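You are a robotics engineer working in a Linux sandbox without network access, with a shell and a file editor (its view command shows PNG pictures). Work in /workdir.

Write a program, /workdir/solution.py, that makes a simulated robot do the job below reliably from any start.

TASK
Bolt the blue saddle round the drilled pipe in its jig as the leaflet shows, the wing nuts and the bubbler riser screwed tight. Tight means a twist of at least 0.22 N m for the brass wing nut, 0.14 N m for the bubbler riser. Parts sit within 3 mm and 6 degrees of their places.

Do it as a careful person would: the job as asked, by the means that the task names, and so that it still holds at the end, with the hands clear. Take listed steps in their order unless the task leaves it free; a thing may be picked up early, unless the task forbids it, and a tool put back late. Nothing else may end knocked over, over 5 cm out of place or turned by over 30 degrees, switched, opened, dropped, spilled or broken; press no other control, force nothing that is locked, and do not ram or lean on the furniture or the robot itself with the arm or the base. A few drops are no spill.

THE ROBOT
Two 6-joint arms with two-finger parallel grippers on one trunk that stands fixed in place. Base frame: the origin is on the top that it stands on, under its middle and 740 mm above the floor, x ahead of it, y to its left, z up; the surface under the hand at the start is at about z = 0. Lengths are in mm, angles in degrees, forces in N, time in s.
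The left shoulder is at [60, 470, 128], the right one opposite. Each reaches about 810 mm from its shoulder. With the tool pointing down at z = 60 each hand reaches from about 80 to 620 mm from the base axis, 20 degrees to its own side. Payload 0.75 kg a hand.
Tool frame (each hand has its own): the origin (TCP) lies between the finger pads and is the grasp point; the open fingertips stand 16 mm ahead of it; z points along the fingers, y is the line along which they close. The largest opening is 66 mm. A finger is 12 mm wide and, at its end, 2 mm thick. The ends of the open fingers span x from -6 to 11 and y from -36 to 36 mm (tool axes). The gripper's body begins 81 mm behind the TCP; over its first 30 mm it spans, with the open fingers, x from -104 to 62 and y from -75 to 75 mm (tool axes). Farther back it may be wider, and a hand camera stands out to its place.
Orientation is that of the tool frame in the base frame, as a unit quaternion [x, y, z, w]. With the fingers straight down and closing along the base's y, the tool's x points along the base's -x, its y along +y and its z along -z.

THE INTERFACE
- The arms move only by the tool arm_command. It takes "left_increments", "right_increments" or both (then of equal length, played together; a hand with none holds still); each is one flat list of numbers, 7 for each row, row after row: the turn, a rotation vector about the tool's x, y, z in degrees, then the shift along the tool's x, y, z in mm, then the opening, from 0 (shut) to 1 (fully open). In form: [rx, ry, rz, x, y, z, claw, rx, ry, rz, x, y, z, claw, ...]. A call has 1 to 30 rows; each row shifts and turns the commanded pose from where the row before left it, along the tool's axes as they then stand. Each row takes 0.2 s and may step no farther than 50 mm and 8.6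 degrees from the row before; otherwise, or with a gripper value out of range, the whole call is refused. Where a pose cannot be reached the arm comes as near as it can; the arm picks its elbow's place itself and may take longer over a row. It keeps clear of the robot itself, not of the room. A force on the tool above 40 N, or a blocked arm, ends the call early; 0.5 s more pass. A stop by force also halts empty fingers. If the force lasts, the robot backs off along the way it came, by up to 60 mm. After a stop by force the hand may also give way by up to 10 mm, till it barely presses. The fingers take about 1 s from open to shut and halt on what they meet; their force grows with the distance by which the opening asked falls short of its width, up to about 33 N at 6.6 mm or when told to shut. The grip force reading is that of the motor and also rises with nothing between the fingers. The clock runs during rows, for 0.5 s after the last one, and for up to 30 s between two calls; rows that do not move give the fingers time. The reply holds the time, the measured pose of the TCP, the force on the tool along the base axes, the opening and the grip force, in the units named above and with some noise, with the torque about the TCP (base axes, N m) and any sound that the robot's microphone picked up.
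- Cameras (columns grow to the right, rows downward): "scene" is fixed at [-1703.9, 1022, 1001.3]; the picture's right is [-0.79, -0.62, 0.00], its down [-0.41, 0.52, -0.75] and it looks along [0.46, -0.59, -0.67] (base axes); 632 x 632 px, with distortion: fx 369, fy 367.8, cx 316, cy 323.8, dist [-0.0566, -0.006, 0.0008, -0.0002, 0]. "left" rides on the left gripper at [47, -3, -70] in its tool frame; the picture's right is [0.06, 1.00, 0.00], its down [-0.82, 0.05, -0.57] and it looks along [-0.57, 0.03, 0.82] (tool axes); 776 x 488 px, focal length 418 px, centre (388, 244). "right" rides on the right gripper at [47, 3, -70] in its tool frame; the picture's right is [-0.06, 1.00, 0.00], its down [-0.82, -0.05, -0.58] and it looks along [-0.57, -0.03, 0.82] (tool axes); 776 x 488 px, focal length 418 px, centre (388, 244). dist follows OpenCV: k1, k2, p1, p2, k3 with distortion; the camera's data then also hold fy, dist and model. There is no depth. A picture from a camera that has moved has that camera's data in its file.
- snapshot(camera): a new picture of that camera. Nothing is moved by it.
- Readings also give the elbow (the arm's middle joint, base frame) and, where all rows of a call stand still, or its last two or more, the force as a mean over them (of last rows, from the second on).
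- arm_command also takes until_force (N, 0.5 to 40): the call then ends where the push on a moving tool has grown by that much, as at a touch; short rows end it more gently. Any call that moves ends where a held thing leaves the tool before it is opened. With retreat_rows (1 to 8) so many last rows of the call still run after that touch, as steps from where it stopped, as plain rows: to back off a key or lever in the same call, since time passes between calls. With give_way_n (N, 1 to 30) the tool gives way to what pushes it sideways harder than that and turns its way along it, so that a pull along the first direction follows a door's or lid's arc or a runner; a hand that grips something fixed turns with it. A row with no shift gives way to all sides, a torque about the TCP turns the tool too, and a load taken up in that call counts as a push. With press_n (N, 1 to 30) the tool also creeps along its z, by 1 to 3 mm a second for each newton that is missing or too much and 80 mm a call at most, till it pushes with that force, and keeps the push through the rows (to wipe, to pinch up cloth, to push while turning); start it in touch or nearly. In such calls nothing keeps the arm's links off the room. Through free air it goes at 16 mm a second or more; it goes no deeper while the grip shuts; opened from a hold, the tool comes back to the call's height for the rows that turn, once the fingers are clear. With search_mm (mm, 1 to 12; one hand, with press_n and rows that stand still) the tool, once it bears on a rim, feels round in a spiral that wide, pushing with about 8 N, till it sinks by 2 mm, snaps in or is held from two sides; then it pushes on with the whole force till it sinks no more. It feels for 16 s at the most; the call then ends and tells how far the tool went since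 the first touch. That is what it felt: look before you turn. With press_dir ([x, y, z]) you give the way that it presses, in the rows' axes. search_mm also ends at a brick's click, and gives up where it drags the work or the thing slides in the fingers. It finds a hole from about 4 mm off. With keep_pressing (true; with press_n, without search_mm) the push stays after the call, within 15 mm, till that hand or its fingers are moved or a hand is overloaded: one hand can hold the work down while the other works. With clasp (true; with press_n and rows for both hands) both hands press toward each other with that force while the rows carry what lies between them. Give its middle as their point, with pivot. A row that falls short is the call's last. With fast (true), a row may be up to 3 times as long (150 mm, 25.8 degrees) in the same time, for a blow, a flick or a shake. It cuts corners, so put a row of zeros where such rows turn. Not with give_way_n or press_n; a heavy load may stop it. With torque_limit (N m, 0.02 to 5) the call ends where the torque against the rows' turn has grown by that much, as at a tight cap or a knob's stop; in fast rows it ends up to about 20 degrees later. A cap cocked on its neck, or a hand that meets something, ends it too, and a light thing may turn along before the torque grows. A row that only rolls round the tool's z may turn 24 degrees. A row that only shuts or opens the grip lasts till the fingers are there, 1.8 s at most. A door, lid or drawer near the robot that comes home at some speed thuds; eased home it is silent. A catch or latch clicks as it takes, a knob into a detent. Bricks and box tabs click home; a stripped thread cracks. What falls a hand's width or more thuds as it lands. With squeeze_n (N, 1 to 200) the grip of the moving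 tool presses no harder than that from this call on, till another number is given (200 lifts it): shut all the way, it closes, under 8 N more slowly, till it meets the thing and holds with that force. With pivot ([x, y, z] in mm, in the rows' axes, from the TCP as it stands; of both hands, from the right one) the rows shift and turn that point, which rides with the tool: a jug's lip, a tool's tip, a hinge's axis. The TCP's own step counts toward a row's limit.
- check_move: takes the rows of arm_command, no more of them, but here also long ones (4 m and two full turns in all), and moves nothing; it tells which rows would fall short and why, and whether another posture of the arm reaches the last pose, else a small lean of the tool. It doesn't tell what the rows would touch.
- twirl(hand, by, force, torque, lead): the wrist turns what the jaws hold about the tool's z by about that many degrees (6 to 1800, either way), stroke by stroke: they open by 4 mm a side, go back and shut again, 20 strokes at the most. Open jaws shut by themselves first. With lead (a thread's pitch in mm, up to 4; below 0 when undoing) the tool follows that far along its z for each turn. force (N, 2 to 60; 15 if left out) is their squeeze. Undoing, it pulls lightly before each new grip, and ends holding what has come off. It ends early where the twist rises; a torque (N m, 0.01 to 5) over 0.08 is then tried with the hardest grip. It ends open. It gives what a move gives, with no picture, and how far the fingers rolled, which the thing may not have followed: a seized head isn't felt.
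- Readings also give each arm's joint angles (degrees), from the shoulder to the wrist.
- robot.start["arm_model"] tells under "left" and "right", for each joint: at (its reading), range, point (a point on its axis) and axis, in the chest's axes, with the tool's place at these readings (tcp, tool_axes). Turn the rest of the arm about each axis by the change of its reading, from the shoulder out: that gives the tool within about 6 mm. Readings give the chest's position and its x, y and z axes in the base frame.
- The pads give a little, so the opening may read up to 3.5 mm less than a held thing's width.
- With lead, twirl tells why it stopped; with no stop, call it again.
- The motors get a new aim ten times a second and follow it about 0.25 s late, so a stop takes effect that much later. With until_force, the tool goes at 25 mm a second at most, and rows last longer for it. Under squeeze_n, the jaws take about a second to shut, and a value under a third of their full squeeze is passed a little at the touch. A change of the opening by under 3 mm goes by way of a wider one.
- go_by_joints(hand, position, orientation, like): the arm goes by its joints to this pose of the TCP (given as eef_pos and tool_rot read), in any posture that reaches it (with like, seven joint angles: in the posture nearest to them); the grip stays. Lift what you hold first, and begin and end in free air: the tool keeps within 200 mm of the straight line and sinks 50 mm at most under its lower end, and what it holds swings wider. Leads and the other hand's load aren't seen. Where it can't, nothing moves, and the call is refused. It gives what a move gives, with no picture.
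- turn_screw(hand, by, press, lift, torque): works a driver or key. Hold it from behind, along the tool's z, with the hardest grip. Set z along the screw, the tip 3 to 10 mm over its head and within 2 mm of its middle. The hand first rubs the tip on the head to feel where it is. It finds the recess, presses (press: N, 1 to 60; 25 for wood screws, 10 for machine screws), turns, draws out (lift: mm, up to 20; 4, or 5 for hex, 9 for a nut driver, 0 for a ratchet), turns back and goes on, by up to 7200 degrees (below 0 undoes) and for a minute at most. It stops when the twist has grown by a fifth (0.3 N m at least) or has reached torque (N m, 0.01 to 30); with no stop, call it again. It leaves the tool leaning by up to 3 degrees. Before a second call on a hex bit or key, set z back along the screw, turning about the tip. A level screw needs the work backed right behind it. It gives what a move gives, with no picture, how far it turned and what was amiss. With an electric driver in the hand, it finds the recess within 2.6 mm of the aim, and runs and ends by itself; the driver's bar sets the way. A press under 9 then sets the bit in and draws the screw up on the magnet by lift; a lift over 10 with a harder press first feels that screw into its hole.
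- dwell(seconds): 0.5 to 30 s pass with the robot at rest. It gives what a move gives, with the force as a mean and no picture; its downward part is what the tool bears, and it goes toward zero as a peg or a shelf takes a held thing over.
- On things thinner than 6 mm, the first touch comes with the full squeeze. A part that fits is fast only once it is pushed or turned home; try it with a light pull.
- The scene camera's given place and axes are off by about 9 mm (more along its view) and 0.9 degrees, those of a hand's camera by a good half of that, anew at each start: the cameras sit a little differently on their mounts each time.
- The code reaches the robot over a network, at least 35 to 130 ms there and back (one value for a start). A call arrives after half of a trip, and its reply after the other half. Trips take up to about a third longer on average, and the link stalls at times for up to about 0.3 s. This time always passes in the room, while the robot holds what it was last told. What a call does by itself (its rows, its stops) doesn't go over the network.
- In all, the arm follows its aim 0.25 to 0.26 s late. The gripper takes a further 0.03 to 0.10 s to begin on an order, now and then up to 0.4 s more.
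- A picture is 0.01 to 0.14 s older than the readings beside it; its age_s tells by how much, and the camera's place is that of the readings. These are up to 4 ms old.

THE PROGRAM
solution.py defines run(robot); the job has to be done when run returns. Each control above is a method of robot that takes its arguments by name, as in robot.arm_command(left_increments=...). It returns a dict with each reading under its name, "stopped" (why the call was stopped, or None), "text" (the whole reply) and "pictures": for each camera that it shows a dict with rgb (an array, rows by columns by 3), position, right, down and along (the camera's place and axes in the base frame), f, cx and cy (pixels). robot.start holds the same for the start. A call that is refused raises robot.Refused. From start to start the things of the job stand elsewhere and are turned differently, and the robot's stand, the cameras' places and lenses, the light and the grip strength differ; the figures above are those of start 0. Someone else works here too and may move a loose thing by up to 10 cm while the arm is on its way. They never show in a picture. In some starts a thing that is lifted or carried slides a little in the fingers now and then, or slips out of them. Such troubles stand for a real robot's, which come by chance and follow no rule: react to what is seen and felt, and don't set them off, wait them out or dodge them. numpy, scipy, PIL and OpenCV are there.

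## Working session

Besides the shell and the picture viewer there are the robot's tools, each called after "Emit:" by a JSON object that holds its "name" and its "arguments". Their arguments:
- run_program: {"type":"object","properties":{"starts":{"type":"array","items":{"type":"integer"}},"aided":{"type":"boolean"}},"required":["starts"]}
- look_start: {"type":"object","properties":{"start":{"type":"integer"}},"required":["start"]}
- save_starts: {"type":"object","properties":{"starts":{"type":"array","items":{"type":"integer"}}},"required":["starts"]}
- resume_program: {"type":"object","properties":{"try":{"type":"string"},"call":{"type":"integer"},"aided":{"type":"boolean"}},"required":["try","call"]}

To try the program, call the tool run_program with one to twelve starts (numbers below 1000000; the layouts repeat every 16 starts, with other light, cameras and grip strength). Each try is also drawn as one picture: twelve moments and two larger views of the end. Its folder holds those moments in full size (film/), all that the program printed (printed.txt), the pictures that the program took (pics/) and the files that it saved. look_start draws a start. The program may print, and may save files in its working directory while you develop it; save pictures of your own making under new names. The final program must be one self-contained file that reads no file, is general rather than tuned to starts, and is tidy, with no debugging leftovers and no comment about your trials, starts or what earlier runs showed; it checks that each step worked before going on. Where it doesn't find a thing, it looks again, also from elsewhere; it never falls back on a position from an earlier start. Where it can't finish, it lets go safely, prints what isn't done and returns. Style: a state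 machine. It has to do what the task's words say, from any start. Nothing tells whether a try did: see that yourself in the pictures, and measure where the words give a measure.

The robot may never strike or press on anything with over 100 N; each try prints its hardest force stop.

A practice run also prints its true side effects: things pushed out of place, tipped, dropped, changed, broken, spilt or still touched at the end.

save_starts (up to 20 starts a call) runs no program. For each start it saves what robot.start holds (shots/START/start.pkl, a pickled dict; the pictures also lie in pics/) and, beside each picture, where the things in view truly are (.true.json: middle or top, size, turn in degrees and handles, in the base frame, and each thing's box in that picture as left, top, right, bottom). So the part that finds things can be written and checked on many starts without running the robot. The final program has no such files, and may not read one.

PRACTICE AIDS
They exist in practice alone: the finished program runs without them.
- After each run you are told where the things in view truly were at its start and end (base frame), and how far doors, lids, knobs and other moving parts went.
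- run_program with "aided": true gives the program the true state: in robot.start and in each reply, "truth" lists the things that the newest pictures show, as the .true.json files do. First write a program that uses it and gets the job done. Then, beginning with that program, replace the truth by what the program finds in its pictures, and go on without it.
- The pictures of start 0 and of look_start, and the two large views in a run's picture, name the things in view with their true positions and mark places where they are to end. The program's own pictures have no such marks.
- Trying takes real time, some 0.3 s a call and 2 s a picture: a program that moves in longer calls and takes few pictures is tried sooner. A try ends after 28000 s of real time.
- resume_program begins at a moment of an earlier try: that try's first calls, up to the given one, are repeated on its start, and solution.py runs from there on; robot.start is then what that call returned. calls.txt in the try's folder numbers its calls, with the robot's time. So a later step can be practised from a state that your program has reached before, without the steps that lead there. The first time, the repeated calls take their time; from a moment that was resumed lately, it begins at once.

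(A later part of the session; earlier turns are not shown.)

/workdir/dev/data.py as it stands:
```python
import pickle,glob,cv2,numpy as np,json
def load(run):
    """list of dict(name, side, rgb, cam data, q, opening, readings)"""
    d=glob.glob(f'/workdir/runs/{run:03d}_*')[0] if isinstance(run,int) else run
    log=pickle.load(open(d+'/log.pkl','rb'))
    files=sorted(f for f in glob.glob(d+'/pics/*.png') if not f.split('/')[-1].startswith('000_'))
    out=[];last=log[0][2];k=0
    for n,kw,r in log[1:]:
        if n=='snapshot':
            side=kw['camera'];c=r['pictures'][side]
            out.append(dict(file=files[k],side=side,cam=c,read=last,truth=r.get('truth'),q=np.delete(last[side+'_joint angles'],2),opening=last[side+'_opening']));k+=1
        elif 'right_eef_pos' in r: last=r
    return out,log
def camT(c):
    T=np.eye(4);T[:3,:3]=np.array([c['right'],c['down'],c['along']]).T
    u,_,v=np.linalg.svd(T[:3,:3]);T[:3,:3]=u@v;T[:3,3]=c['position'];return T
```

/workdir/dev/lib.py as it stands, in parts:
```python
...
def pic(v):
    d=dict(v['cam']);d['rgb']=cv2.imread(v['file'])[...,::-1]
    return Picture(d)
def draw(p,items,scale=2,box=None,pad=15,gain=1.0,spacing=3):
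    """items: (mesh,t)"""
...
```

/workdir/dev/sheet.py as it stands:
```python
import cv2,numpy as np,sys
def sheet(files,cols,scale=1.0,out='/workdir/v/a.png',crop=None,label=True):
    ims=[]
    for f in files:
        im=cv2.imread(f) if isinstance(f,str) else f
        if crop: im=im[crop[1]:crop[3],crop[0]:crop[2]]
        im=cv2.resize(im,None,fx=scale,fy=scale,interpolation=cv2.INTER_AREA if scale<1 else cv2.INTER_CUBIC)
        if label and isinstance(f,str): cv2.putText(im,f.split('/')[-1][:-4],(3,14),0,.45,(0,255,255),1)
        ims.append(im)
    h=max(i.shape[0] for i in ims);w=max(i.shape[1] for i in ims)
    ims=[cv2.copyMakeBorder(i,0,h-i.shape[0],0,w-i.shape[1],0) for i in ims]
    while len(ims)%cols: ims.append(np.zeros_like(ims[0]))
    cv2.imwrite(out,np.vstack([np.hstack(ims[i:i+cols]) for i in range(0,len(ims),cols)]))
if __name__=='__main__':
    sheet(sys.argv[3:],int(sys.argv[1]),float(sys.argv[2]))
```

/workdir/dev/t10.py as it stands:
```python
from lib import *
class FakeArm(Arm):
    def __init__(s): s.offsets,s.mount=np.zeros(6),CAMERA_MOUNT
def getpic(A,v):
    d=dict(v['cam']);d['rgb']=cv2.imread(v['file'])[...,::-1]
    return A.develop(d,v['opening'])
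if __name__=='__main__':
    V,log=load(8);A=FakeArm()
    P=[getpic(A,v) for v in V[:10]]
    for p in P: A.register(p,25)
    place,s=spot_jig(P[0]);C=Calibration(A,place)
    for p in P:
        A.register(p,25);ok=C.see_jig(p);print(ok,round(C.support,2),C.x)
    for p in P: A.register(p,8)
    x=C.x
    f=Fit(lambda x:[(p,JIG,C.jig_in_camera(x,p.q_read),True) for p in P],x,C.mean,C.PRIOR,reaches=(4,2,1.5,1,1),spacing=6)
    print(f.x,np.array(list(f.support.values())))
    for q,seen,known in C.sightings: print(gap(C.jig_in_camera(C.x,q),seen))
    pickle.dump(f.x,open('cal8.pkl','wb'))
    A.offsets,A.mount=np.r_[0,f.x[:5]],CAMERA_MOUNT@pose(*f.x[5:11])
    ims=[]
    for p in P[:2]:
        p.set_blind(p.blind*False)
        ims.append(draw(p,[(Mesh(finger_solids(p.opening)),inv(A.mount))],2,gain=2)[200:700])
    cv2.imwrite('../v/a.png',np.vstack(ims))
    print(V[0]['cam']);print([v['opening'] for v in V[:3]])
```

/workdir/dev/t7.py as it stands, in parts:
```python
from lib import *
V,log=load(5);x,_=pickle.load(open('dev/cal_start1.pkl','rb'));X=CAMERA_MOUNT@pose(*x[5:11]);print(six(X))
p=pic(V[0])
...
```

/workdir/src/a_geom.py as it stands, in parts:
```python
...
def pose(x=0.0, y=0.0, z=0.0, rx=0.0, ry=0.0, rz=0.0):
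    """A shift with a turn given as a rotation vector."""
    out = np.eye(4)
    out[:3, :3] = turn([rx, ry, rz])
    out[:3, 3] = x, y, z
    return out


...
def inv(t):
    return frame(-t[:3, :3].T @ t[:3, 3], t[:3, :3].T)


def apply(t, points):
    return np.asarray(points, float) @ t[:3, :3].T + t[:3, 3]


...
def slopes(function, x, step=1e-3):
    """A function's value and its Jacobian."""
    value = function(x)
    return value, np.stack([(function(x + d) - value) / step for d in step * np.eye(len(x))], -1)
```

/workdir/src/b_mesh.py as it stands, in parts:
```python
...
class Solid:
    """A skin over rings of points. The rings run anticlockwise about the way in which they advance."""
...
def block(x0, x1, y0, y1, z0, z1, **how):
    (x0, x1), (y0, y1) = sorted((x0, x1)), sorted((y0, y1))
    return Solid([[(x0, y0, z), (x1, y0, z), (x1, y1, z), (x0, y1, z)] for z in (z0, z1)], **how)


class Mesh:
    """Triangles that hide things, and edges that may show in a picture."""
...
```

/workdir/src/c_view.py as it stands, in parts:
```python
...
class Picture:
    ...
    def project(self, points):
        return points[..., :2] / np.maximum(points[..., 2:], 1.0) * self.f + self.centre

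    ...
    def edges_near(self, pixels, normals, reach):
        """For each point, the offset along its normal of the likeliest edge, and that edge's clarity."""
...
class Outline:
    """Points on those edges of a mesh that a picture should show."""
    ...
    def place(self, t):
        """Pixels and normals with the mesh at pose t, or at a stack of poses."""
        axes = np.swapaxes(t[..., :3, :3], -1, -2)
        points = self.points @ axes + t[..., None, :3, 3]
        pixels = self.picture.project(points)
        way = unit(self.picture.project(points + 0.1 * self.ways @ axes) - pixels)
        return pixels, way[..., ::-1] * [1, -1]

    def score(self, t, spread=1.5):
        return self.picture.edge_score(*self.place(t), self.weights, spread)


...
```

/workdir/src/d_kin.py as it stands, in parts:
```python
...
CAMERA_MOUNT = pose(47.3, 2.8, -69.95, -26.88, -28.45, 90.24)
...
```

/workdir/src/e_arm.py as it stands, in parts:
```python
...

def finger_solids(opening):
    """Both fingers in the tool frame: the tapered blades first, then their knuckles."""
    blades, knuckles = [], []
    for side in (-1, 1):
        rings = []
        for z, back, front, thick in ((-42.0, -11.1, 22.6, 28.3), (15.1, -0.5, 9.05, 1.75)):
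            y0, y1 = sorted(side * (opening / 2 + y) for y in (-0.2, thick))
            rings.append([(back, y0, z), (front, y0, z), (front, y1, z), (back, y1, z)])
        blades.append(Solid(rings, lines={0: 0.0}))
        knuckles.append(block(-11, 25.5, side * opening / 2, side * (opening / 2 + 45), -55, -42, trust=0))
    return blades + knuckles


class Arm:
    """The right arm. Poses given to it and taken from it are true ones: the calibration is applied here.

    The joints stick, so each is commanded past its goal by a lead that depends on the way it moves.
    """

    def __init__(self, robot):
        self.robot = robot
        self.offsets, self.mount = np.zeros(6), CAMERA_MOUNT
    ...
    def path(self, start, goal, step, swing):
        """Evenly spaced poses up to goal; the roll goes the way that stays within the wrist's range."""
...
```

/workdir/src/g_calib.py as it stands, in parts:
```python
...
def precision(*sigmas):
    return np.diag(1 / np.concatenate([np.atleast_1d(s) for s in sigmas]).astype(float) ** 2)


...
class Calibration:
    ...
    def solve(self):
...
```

View /workdir/v/a.png

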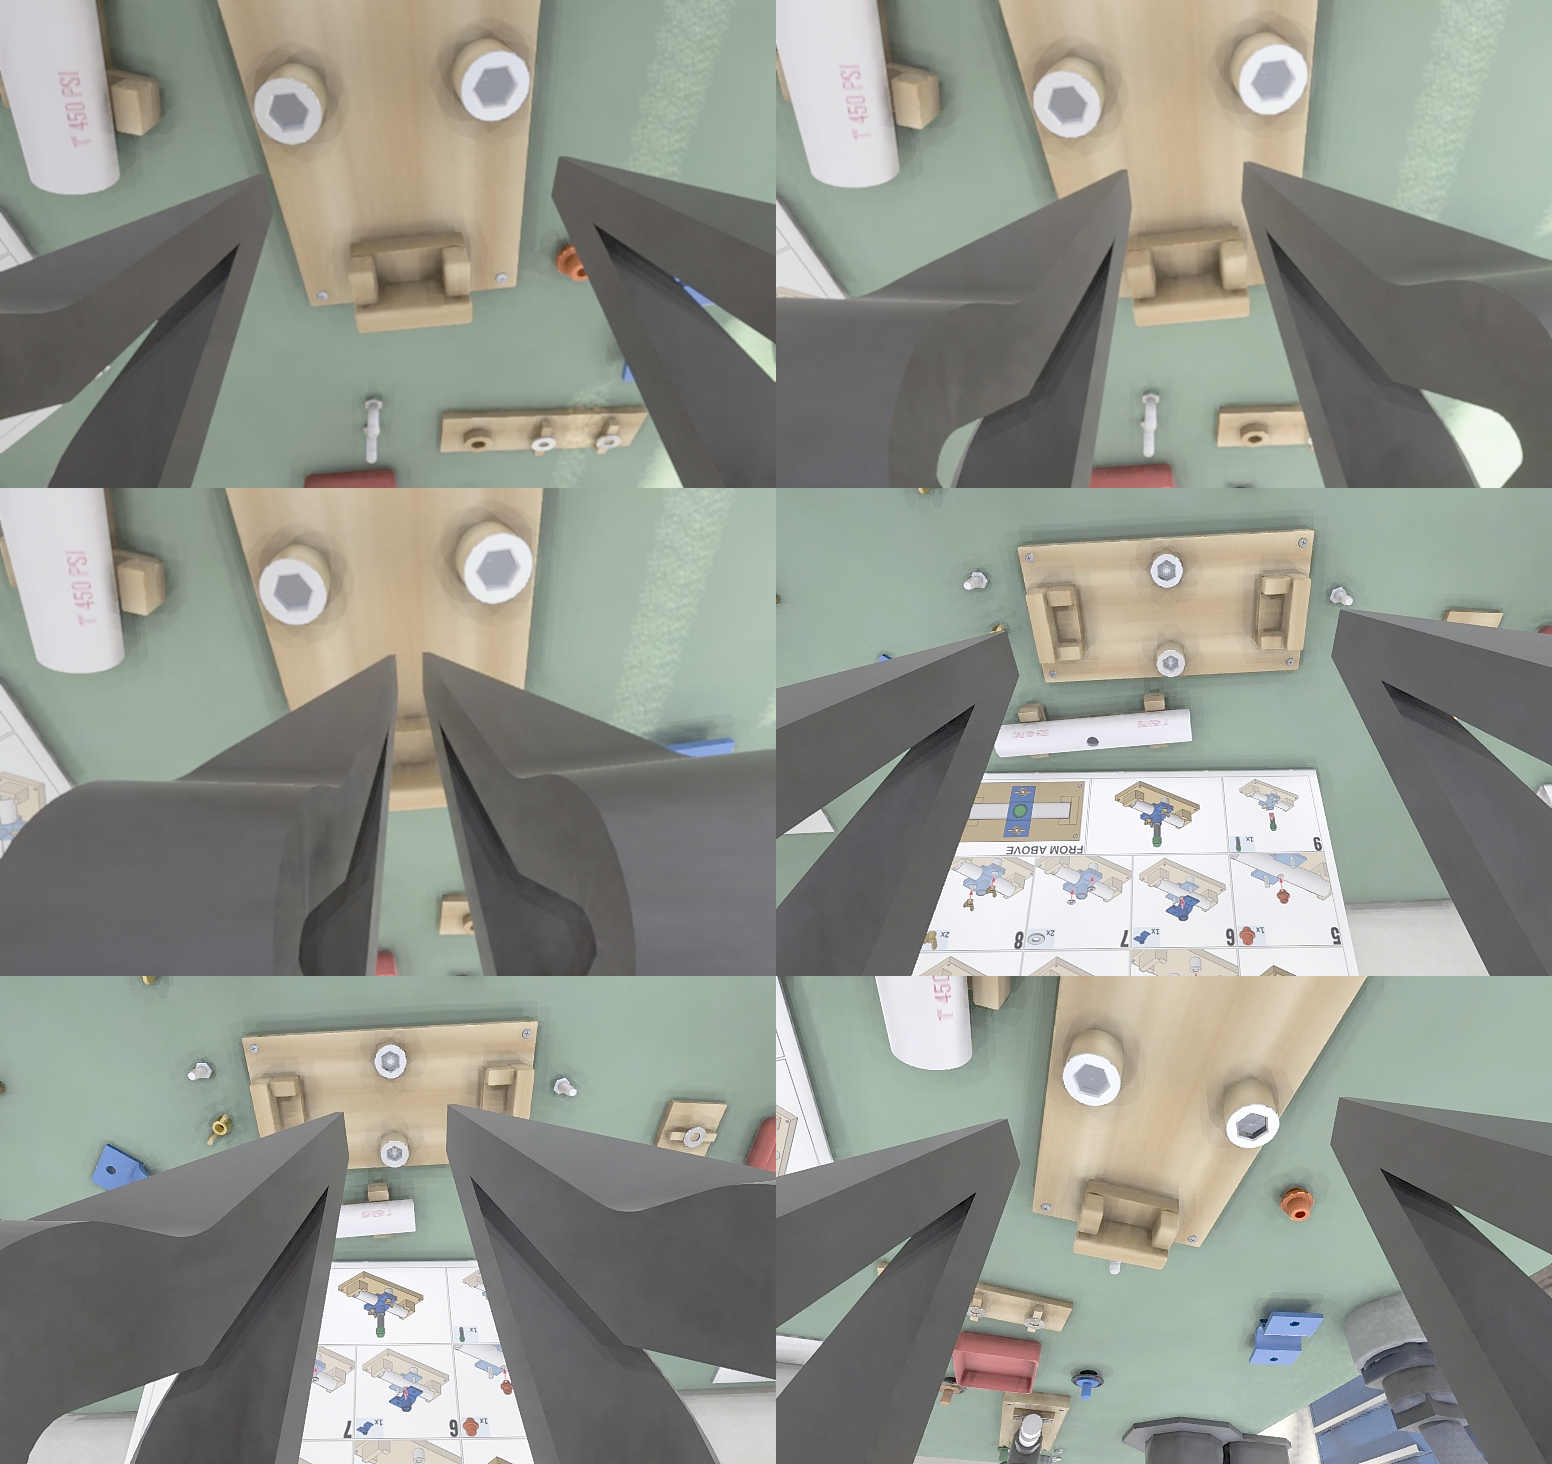

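```bash
cd /workdir/dev && cat > t13.py <<'E'
from t10 import *
x1=pickle.load(open('cal_start1.pkl','rb'))[0];x8=pickle.load(open('cal8.pkl','rb'))
V5=load(5)[0];V8=load(8)[0]
items=[(v,x1) for v in V5[:6]]+[(v,x8) for v in (V8[0],V8[1],V8[4],V8[1],V8[7])]
pics=[pic(v) for v,_ in items]
names='tz tb tf tt d0 bb bf bfo bt d1'.split()
y0=np.array([15.1,-.5,9.05,1.75,-.2,-11,20,20,20,-.2])
def blades(y,opening):
    tz,tb,tf,tt,d0,bb,bf,bfo,bt,d1=y[:10];S=[]
    for side in (-1,1):
        rings=[]
        for z,b,f,fo,t,d in ((-30,bb,bf,bfo,bt,d1),(tz,tb,tf,tf,tt,d0)):
            r=[(b,side*(opening/2+d),z),(f,side*(opening/2+d),z),(fo,side*(opening/2+t),z),(b,side*(opening/2+t),z)]
            rings.append(r if side>0 else r[::-1])
        S.append(Solid(rings,lines={0:0}))
    return Mesh(S)
def cost(y):
    return np.mean([Outline(p,blades(y,v['opening']),inv(CAMERA_MOUNT@pose(*x[5:11])),spacing=5).score(inv(CAMERA_MOUNT@pose(*x[5:11])),4) for p,(v,x) in zip(pics,items)])
y=y0.copy();y[5:9]=[-8.8,19,19,21]
rng=np.random.default_rng(0);best=cost(y)
for it in range(400):
    z=y.copy();z[5:10]+=rng.normal(size=5)*[1,1.5,1.5,2,.3]*(1 if it<200 else .3);c=cost(z)
    if c>best: y,best=z,c
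print(y,best)
dx=np.zeros((2,6))
for reach in (4,3,2,1.5,1,1,1):
    H=np.eye(22)*1e-2;H[10:,10:]=precision(*[[.15]*3,[.05]*3]*2);g=np.zeros(22);g[10:]=-H[10:,10:]@dx.ravel()
    for p,(v,x) in zip(pics,items):
        k=int(x is x8);t=inv(CAMERA_MOUNT@pose(*(x[5:11]+dx[k])));M=blades(y,v['opening']);o=Outline(p,M,t,spacing=4);px,n=o.place(t);off,cl=p.edges_near(px,n,reach)
        e=M.ends[o.edges]
        def f(z):
            m=blades(z,v['opening']);pts=m.points[e[:,0]]*(1-o.share)+m.points[e[:,1]]*o.share
            return (p.project(apply(inv(CAMERA_MOUNT@pose(*(x[5:11]+z[10:].reshape(2,6)[k]))),pts))*n).sum(1)
        _,J=slopes(f,np.r_[y,dx.ravel()]);w=o.weights*cl/(1+(off/(.55*reach))**2)*.3
        H+=J.T@(J*w[:,None]);g+=J.T@(w*off)
    d=np.linalg.solve(H,g);y+=d[:10];dx+=d[10:].reshape(2,6)
print(dict(zip(names,y.round(2))),dx)
ims=[]
for i in (0,3,5,6,7,8):
    p=pics[i];v,x=items[i];p.rgb=(255*(p.rgb/255.)**.5).astype(np.uint8)
    ims.append(draw(p,[(blades(y,v['opening']),inv(CAMERA_MOUNT@pose(*(x[5:11]+dx[int(x is x8)]))))],1,spacing=6))
sheet(ims,2,1)
E
time python3 t13.py
```

```text
[ 15.1   -0.5    9.05   1.75  -0.2  -12.91  21.87  17.24  23.54   1.67] 0.6545492218520663
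{'tz': np.float64(16.07), 'tb': np.float64(-1.23), 'tf': np.float64(9.03), 'tt': np.float64(0.61), 'd0': np.float64(-0.08), 'bb': np.float64(-18.05), 'bf': np.float64(21.2), 'bfo': np.float64(17.82), 'bt': np.float64(22.18), 'd1': np.float64(4.6)} [[-0.18  0.03  0.06 -0.02 -0.07  0.08]
 [ 0.17 -0.03 -0.06  0.02 -0.07  0.03]]
real	0m17.919s
user	0m17.523s
sys	0m0.524s
```

View /workdir/v/a.png

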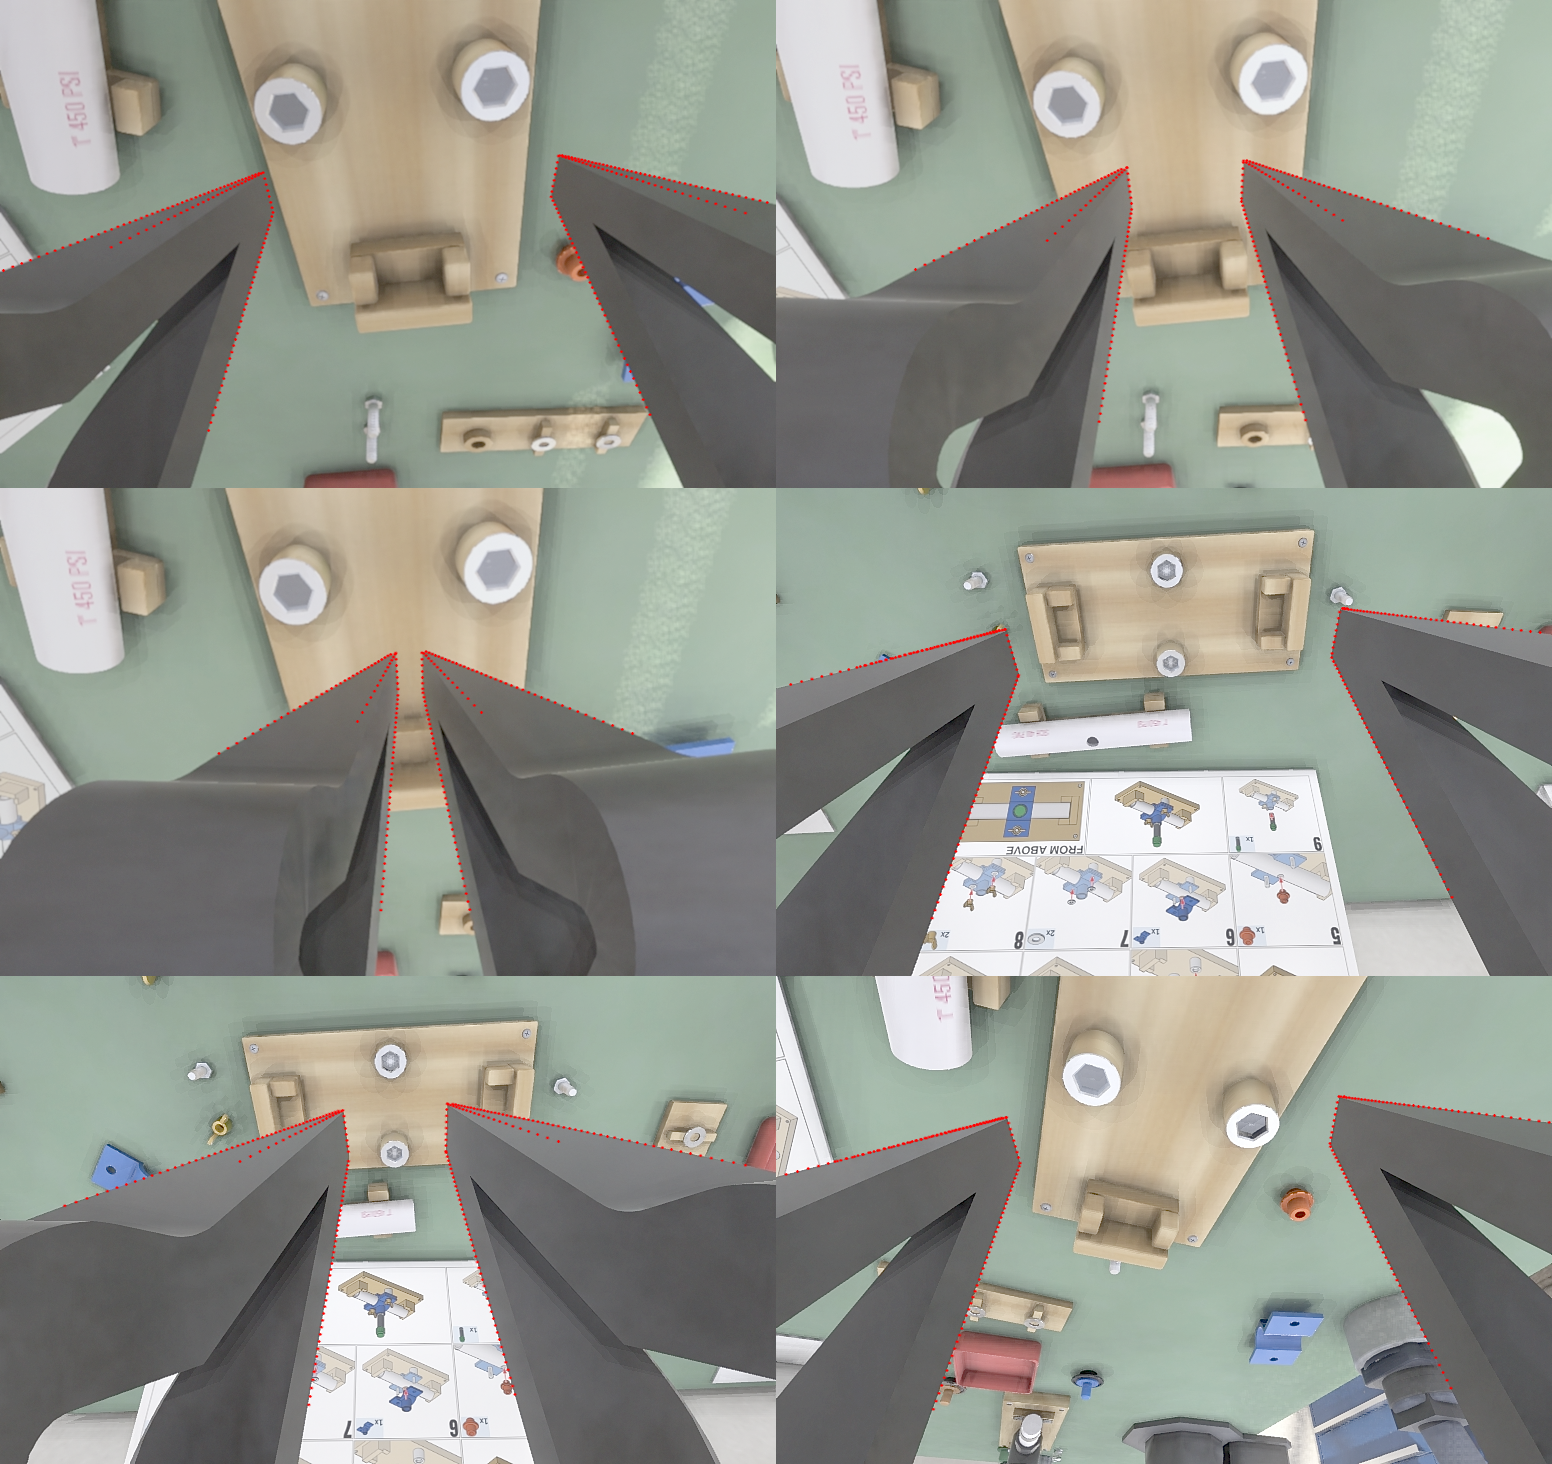

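```bash
cd /workdir/dev && python3 - <<'E'
s=open('t13.py').read()
a=s.index('y=y0.copy()');b=s.index('dx=np.zeros')
s=s[:a]+'''y=np.array([16.07,-1.23,9.03,.61,-.08,-18.05,21.2,17.82,22.18,4.6])
cs=[(cost(np.r_[y[:6],b,y[7:]]),b) for b in np.arange(8,22,.5)];y[6]=max(cs)[1];print(max(cs))
'''+s[b:]
open('t13.py','w').write(s)
E
python3 t13.py; python3 - <<'E'
import sys;sys.path.insert(0,'/workdir/dev')
from lib import *
V=load(8)[0]
boxes={10:(340,0,540,190),11:(290,0,490,190),12:(320,20,520,210),13:(290,40,490,230),14:(350,10,550,200)}
ims=[cv2.imread(V[i]['file'])[b[1]:b[3],b[0]:b[2]] for i,b in boxes.items()]
sheet(ims,3,2.6,out='/workdir/v/b.png')
sheet([v['file'] for v in V[20:36]],4,.5)
E
```

```text
(np.float64(0.7493031540533752), np.float64(17.5))
{'tz': np.float64(15.94), 'tb': np.float64(-1.19), 'tf': np.float64(8.87), 'tt': np.float64(1.3), 'd0': np.float64(-0.1), 'bb': np.float64(-18.14), 'bf': np.float64(17.6), 'bfo': np.float64(17.89), 'bt': np.float64(21.98), 'd1': np.float64(4.65)} [[-0.19  0.04  0.08  0.   -0.07  0.08]
 [ 0.15 -0.04 -0.08 -0.   -0.06  0.04]]
```

View /workdir/v/a.png

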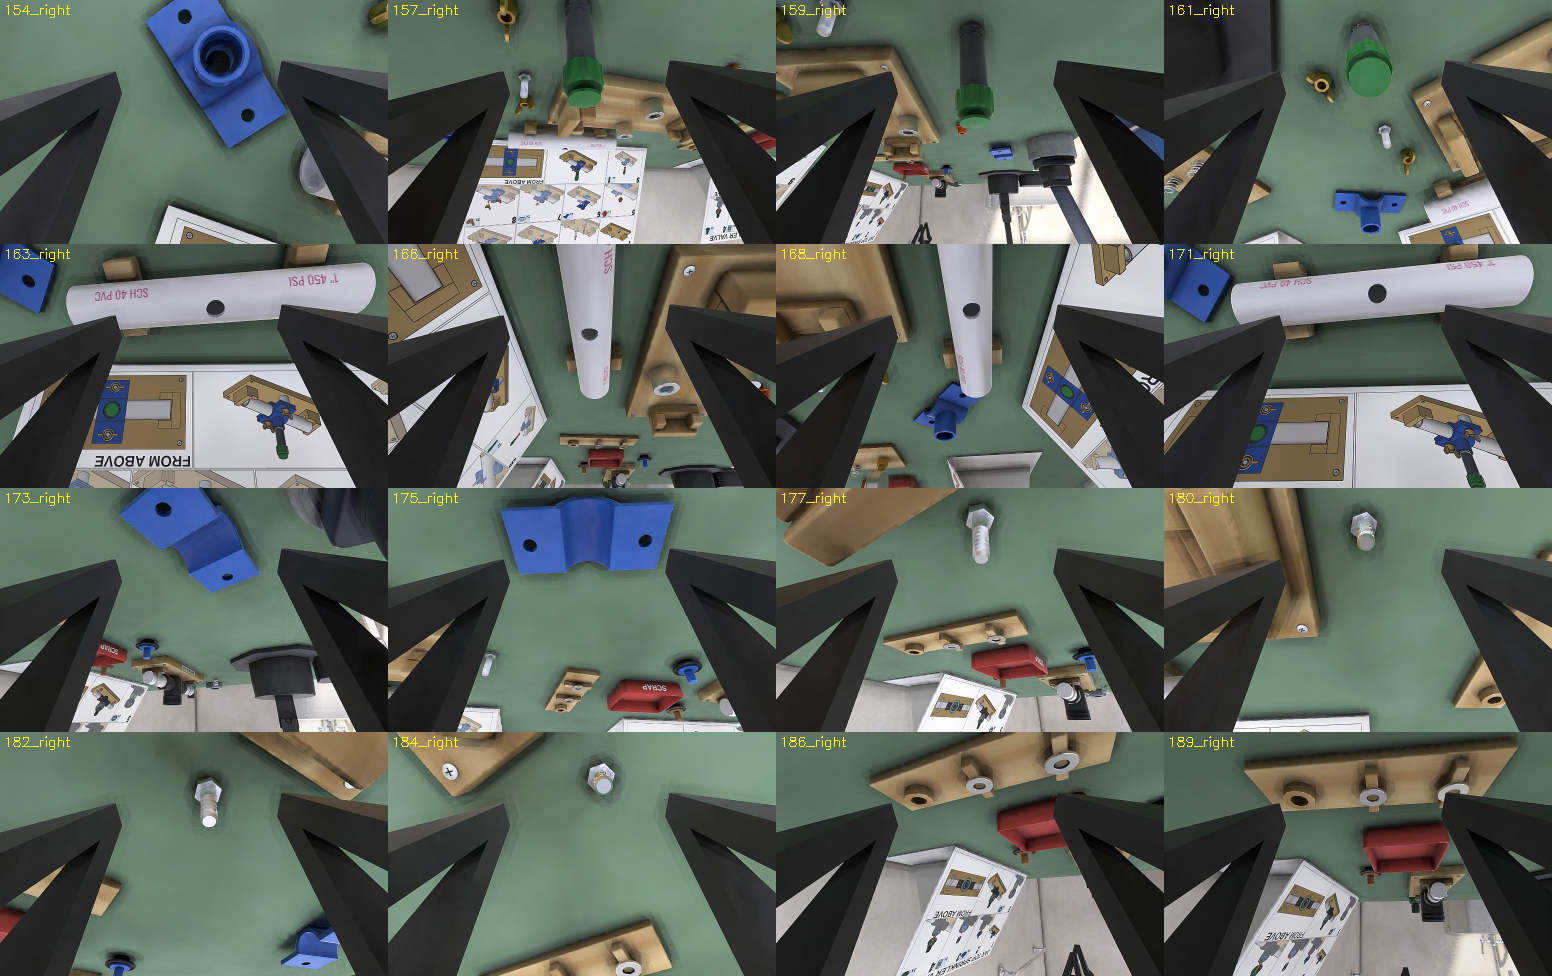

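View /workdir/v/b.png

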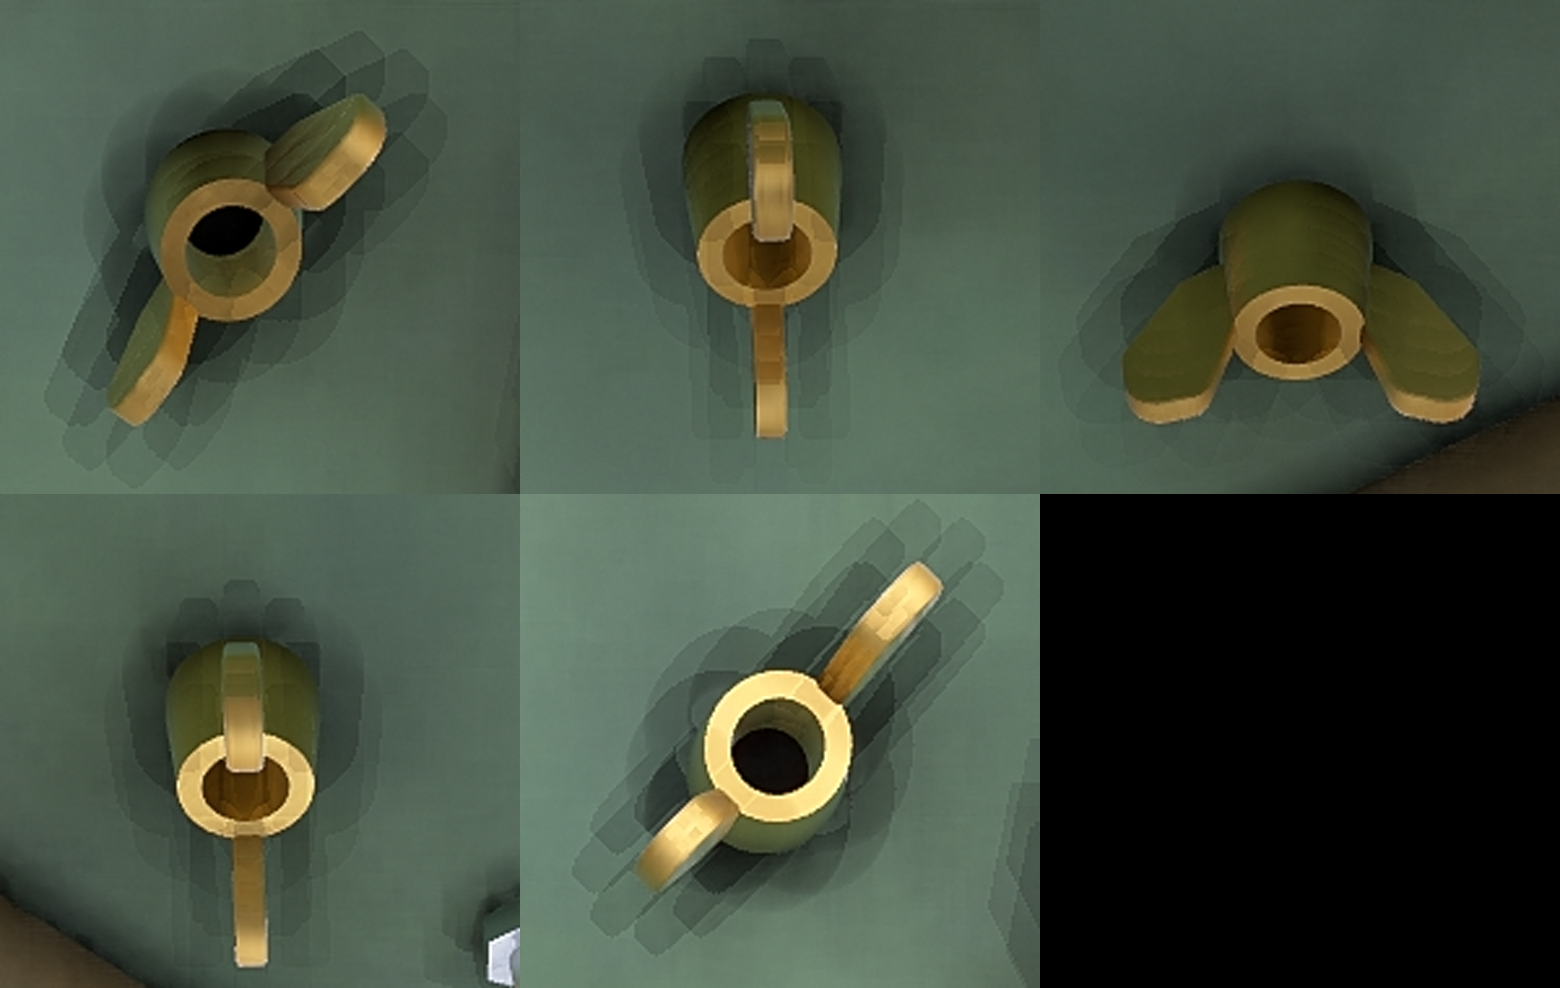

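```bash
cd /workdir/dev && python3 - <<'E'
import re
s=open('../src/e_arm.py').read()
a=s.index('def finger_solids');b=s.index('class Arm')
s=s[:a]+'''def finger_solids(opening):
    """Both fingers in the tool frame: the tapered blades first, then their knuckles."""
    blades, knuckles = [], []
    for side in (-1, 1):
        rings = []
        for z, back, front, inner, outer in ((-42.0, -22.6, 20.1, 5.9, 27.4), (15.95, -1.2, 8.9, -0.1, 1.3)):
            y0, y1 = sorted(side * (opening / 2 + y) for y in (inner, outer))
            rings.append([(back, y0, z), (front, y0, z), (front, y1, z), (back, y1, z)])
        blades.append(Solid(rings, lines={0: 0.0}))
        knuckles.append(block(-25, 25.5, side * (opening / 2 + 6), side * (opening / 2 + 45), -55, -42, trust=0))
    return blades + knuckles


'''+s[b:]
open('../src/e_arm.py','w').write(s)
E
python3 - <<'E'
import sys;sys.path.insert(0,'/workdir/dev')
from lib import *
V=load(8)[0];W=load(5)[0]
def c(v,b,s): 
    im=cv2.imread(v['file'])[b[1]:b[3],b[0]:b[2]];im=(255*(im/255.)**.7).astype(np.uint8);return cv2.resize(im,(500,int(500*im.shape[0]/im.shape[1])),interpolation=cv2.INTER_CUBIC)
ims=[c(V[18],(180,0,580,260),1),c(V[20],(280,0,600,300),1),c(V[19],(250,0,500,230),1),c(V[22],(270,30,510,270),1),c(V[28],(230,0,530,220),1),c(V[29],(210,0,590,220),1),c(V[32],(360,70,510,210),1),c(V[34],(330,0,640,140),1),c(V[35],(200,60,480,180),1)]
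sheet(ims,3,1)
sheet([v['file'] for v in W[7:21]],4,.5,out='/workdir/v/b.png')
for s in (11,1):
  t=json.load(open(f'/workdir/shots/{s}/pics/000_scene.true.json'))
  for o in (t if isinstance(t,list) else t['things']): print({k:v for k,v in o.items() if k!='box'})
E
```

```text
{'name': 'lower saddle half', 'centre': [102.0, 51.0, 10.0], 'size': [48.0, 106.0, 20.0], 'yaw': 15.0, 'tilt': 0, 'foot_top_z': [0.0, 20.0]}
{'name': 'drilled pipe', 'centre': [418.0, -273.0, 25.0], 'size': [200.0, 33.0, 33.0], 'yaw': -88.0, 'tilt': 4, 'foot_top_z': [7.0, 42.0]}
{'name': 'saddle outlet', 'centre': [381.0, -448.0, 22.0], 'size': [48.0, 106.0, 44.0], 'yaw': -39.0, 'tilt': 0, 'foot_top_z': [0.0, 44.0]}
{'name': 'saddle bolt', 'centre': [295.0, -32.0, 15.0], 'size': [13.0, 15.0, 31.0], 'yaw': 76.0, 'tilt': 0, 'foot_top_z': [0.0, 31.0]}
{'name': 'brass wing nut', 'centre': [316.0, -355.0, 12.0], 'size': [35.0, 14.0, 23.0], 'yaw': -40.0, 'tilt': 0, 'foot_top_z': [0.0, 23.0]}
{'name': 'bubbler riser', 'centre': [165.0, -327.0, 44.0], 'size': [27.0, 27.0, 88.0], 'yaw': -85.0, 'tilt': 0, 'foot_top_z': [0.0, 88.0]}
{'name': 'torn diaphragm', 'centre': [440.0, 330.0, 16.0], 'size': [41.0, 41.0, 32.0], 'yaw': -90.0, 'tilt': 0, 'foot_top_z': [0.0, 32.0]}
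{'name': 'green valve bonnet', 'centre': [350.0, 650.0, 29.0], 'size': [48.0, 48.0, 57.0], 'yaw': -90.0, 'tilt': 0, 'foot_top_z': [0.0, 57.0]}
{'name': 'valve leaflet', 'centre': [629.0, 460.0, 133.0], 'size': [420.0, 193.0, 265.0], 'yaw': -90.0, 'tilt': 0, 'foot_top_z': [0.0, 265.0]}
{'name': 'tray', 'centre': [380.0, 225.0, 12.0], 'size': [110.0, 90.0, 24.0], 'yaw': -90.0, 'tilt': 0, 'foot_top_z': [0.0, 24.0]}
{'name': 'new diaphragm', 'centre': [270.0, 245.0, 16.0], 'size': [41.0, 41.0, 32.0], 'yaw': -90.0, 'tilt': 0, 'foot_top_z': [0.0, 32.0]}
{'name': 'pipe rest', 'centre': [417.0, -273.0, 11.0], 'size': [150.0, 56.0, 21.0], 'yaw': -88.0, 'tilt': 0, 'foot_top_z': [0.0, 21.0]}
{'name': 'saddle leaflet', 'centre': [580.0, -241.0, 133.0], 'size': [420.0, 193.0, 265.0], 'yaw': -93.0, 'tilt': 0, 'foot_top_z': [0.0, 265.0]}
{'name': 'test gauge', 'centre': [245.0, -600.0, 44.0], 'size': [51.0, 22.0, 73.0], 'yaw': -90.0, 'tilt': 0, 'foot_top_z': [8.0, 81.0]}
{'name': 'washer board', 'centre': [402.0, 93.0, 8.0], 'size': [52.0, 170.0, 16.0], 'yaw': -95.0, 'tilt': 0, 'foot_top_z': [0.0, 16.0]}
{'name': 'lower saddle half', 'centre': [136.0, -19.0, 10.0], 'size': [48.0, 106.0, 20.0], 'yaw': -175.0, 'tilt': 0, 'foot_top_z': [0.0, 20.0]}
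{'name': 'drilled pipe', 'centre': [414.0, -262.0, 25.0], 'size': [200.0, 33.0, 33.0], 'yaw': -110.0, 'tilt': 4, 'foot_top_z': [7.0, 42.0]}
{'name': 'saddle outlet', 'centre': [393.0, -480.0, 22.0], 'size': [48.0, 106.0, 44.0], 'yaw': -105.0, 'tilt': 0, 'foot_top_z': [0.0, 44.0]}
{'name': 'saddle bolt', 'centre': [347.0, 98.0, 15.0], 'size': [13.0, 15.0, 31.0], 'yaw': 2.0, 'tilt': 0, 'foot_top_z': [0.0, 31.0]}
{'name': 'saddle bolt', 'centre': [341.0, 61.0, 15.0], 'size': [13.0, 15.0, 31.0], 'yaw': -69.0, 'tilt': 0, 'foot_top_z': [0.0, 31.0]}
{'name': 'brass wing nut', 'centre': [309.0, -370.0, 12.0], 'size': [35.0, 14.0, 23.0], 'yaw': 51.0, 'tilt': 0, 'foot_top_z': [0.0, 23.0]}
{'name': 'bubbler riser', 'centre': [178.0, -307.0, 44.0], 'size': [27.0, 27.0, 88.0], 'yaw': 5.0, 'tilt': 0, 'foot_top_z': [0.0, 88.0]}
{'name': 'washer board', 'centre': [203.0, 118.0, 8.0], 'size': [52.0, 170.0, 16.0], 'yaw': -95.0, 'tilt': 0, 'foot_top_z': [0.0, 16.0]}
{'name': 'new diaphragm', 'centre': [270.0, 245.0, 16.0], 'size': [41.0, 41.0, 32.0], 'yaw': -90.0, 'tilt': 0, 'foot_top_z': [0.0, 32.0]}
{'name': 'tray', 'centre': [380.0, 225.0, 12.0], 'size': [110.0, 90.0, 24.0], 'yaw': -90.0, 'tilt': 0, 'foot_top_z': [0.0, 24.0]}
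{'name': 'pipe rest', 'centre': [413.0, -261.0, 11.0], 'size': [150.0, 56.0, 21.0], 'yaw': -110.0, 'tilt': 0, 'foot_top_z': [0.0, 21.0]}
{'name': 'saddle leaflet', 'centre': [610.0, -227.0, 133.0], 'size': [420.0, 193.0, 265.0], 'yaw': -93.0, 'tilt': 0, 'foot_top_z': [0.0, 265.0]}
{'name': 'test gauge', 'centre': [245.0, -600.0, 44.0], 'size': [51.0, 22.0, 73.0], 'yaw': -90.0, 'tilt': 0, 'foot_top_z': [8.0, 81.0]}
{'name': 'torn diaphragm', 'centre': [440.0, 330.0, 16.0], 'size': [41.0, 41.0, 32.0], 'yaw': -90.0, 'tilt': 0, 'foot_top_z': [0.0, 32.0]}
```

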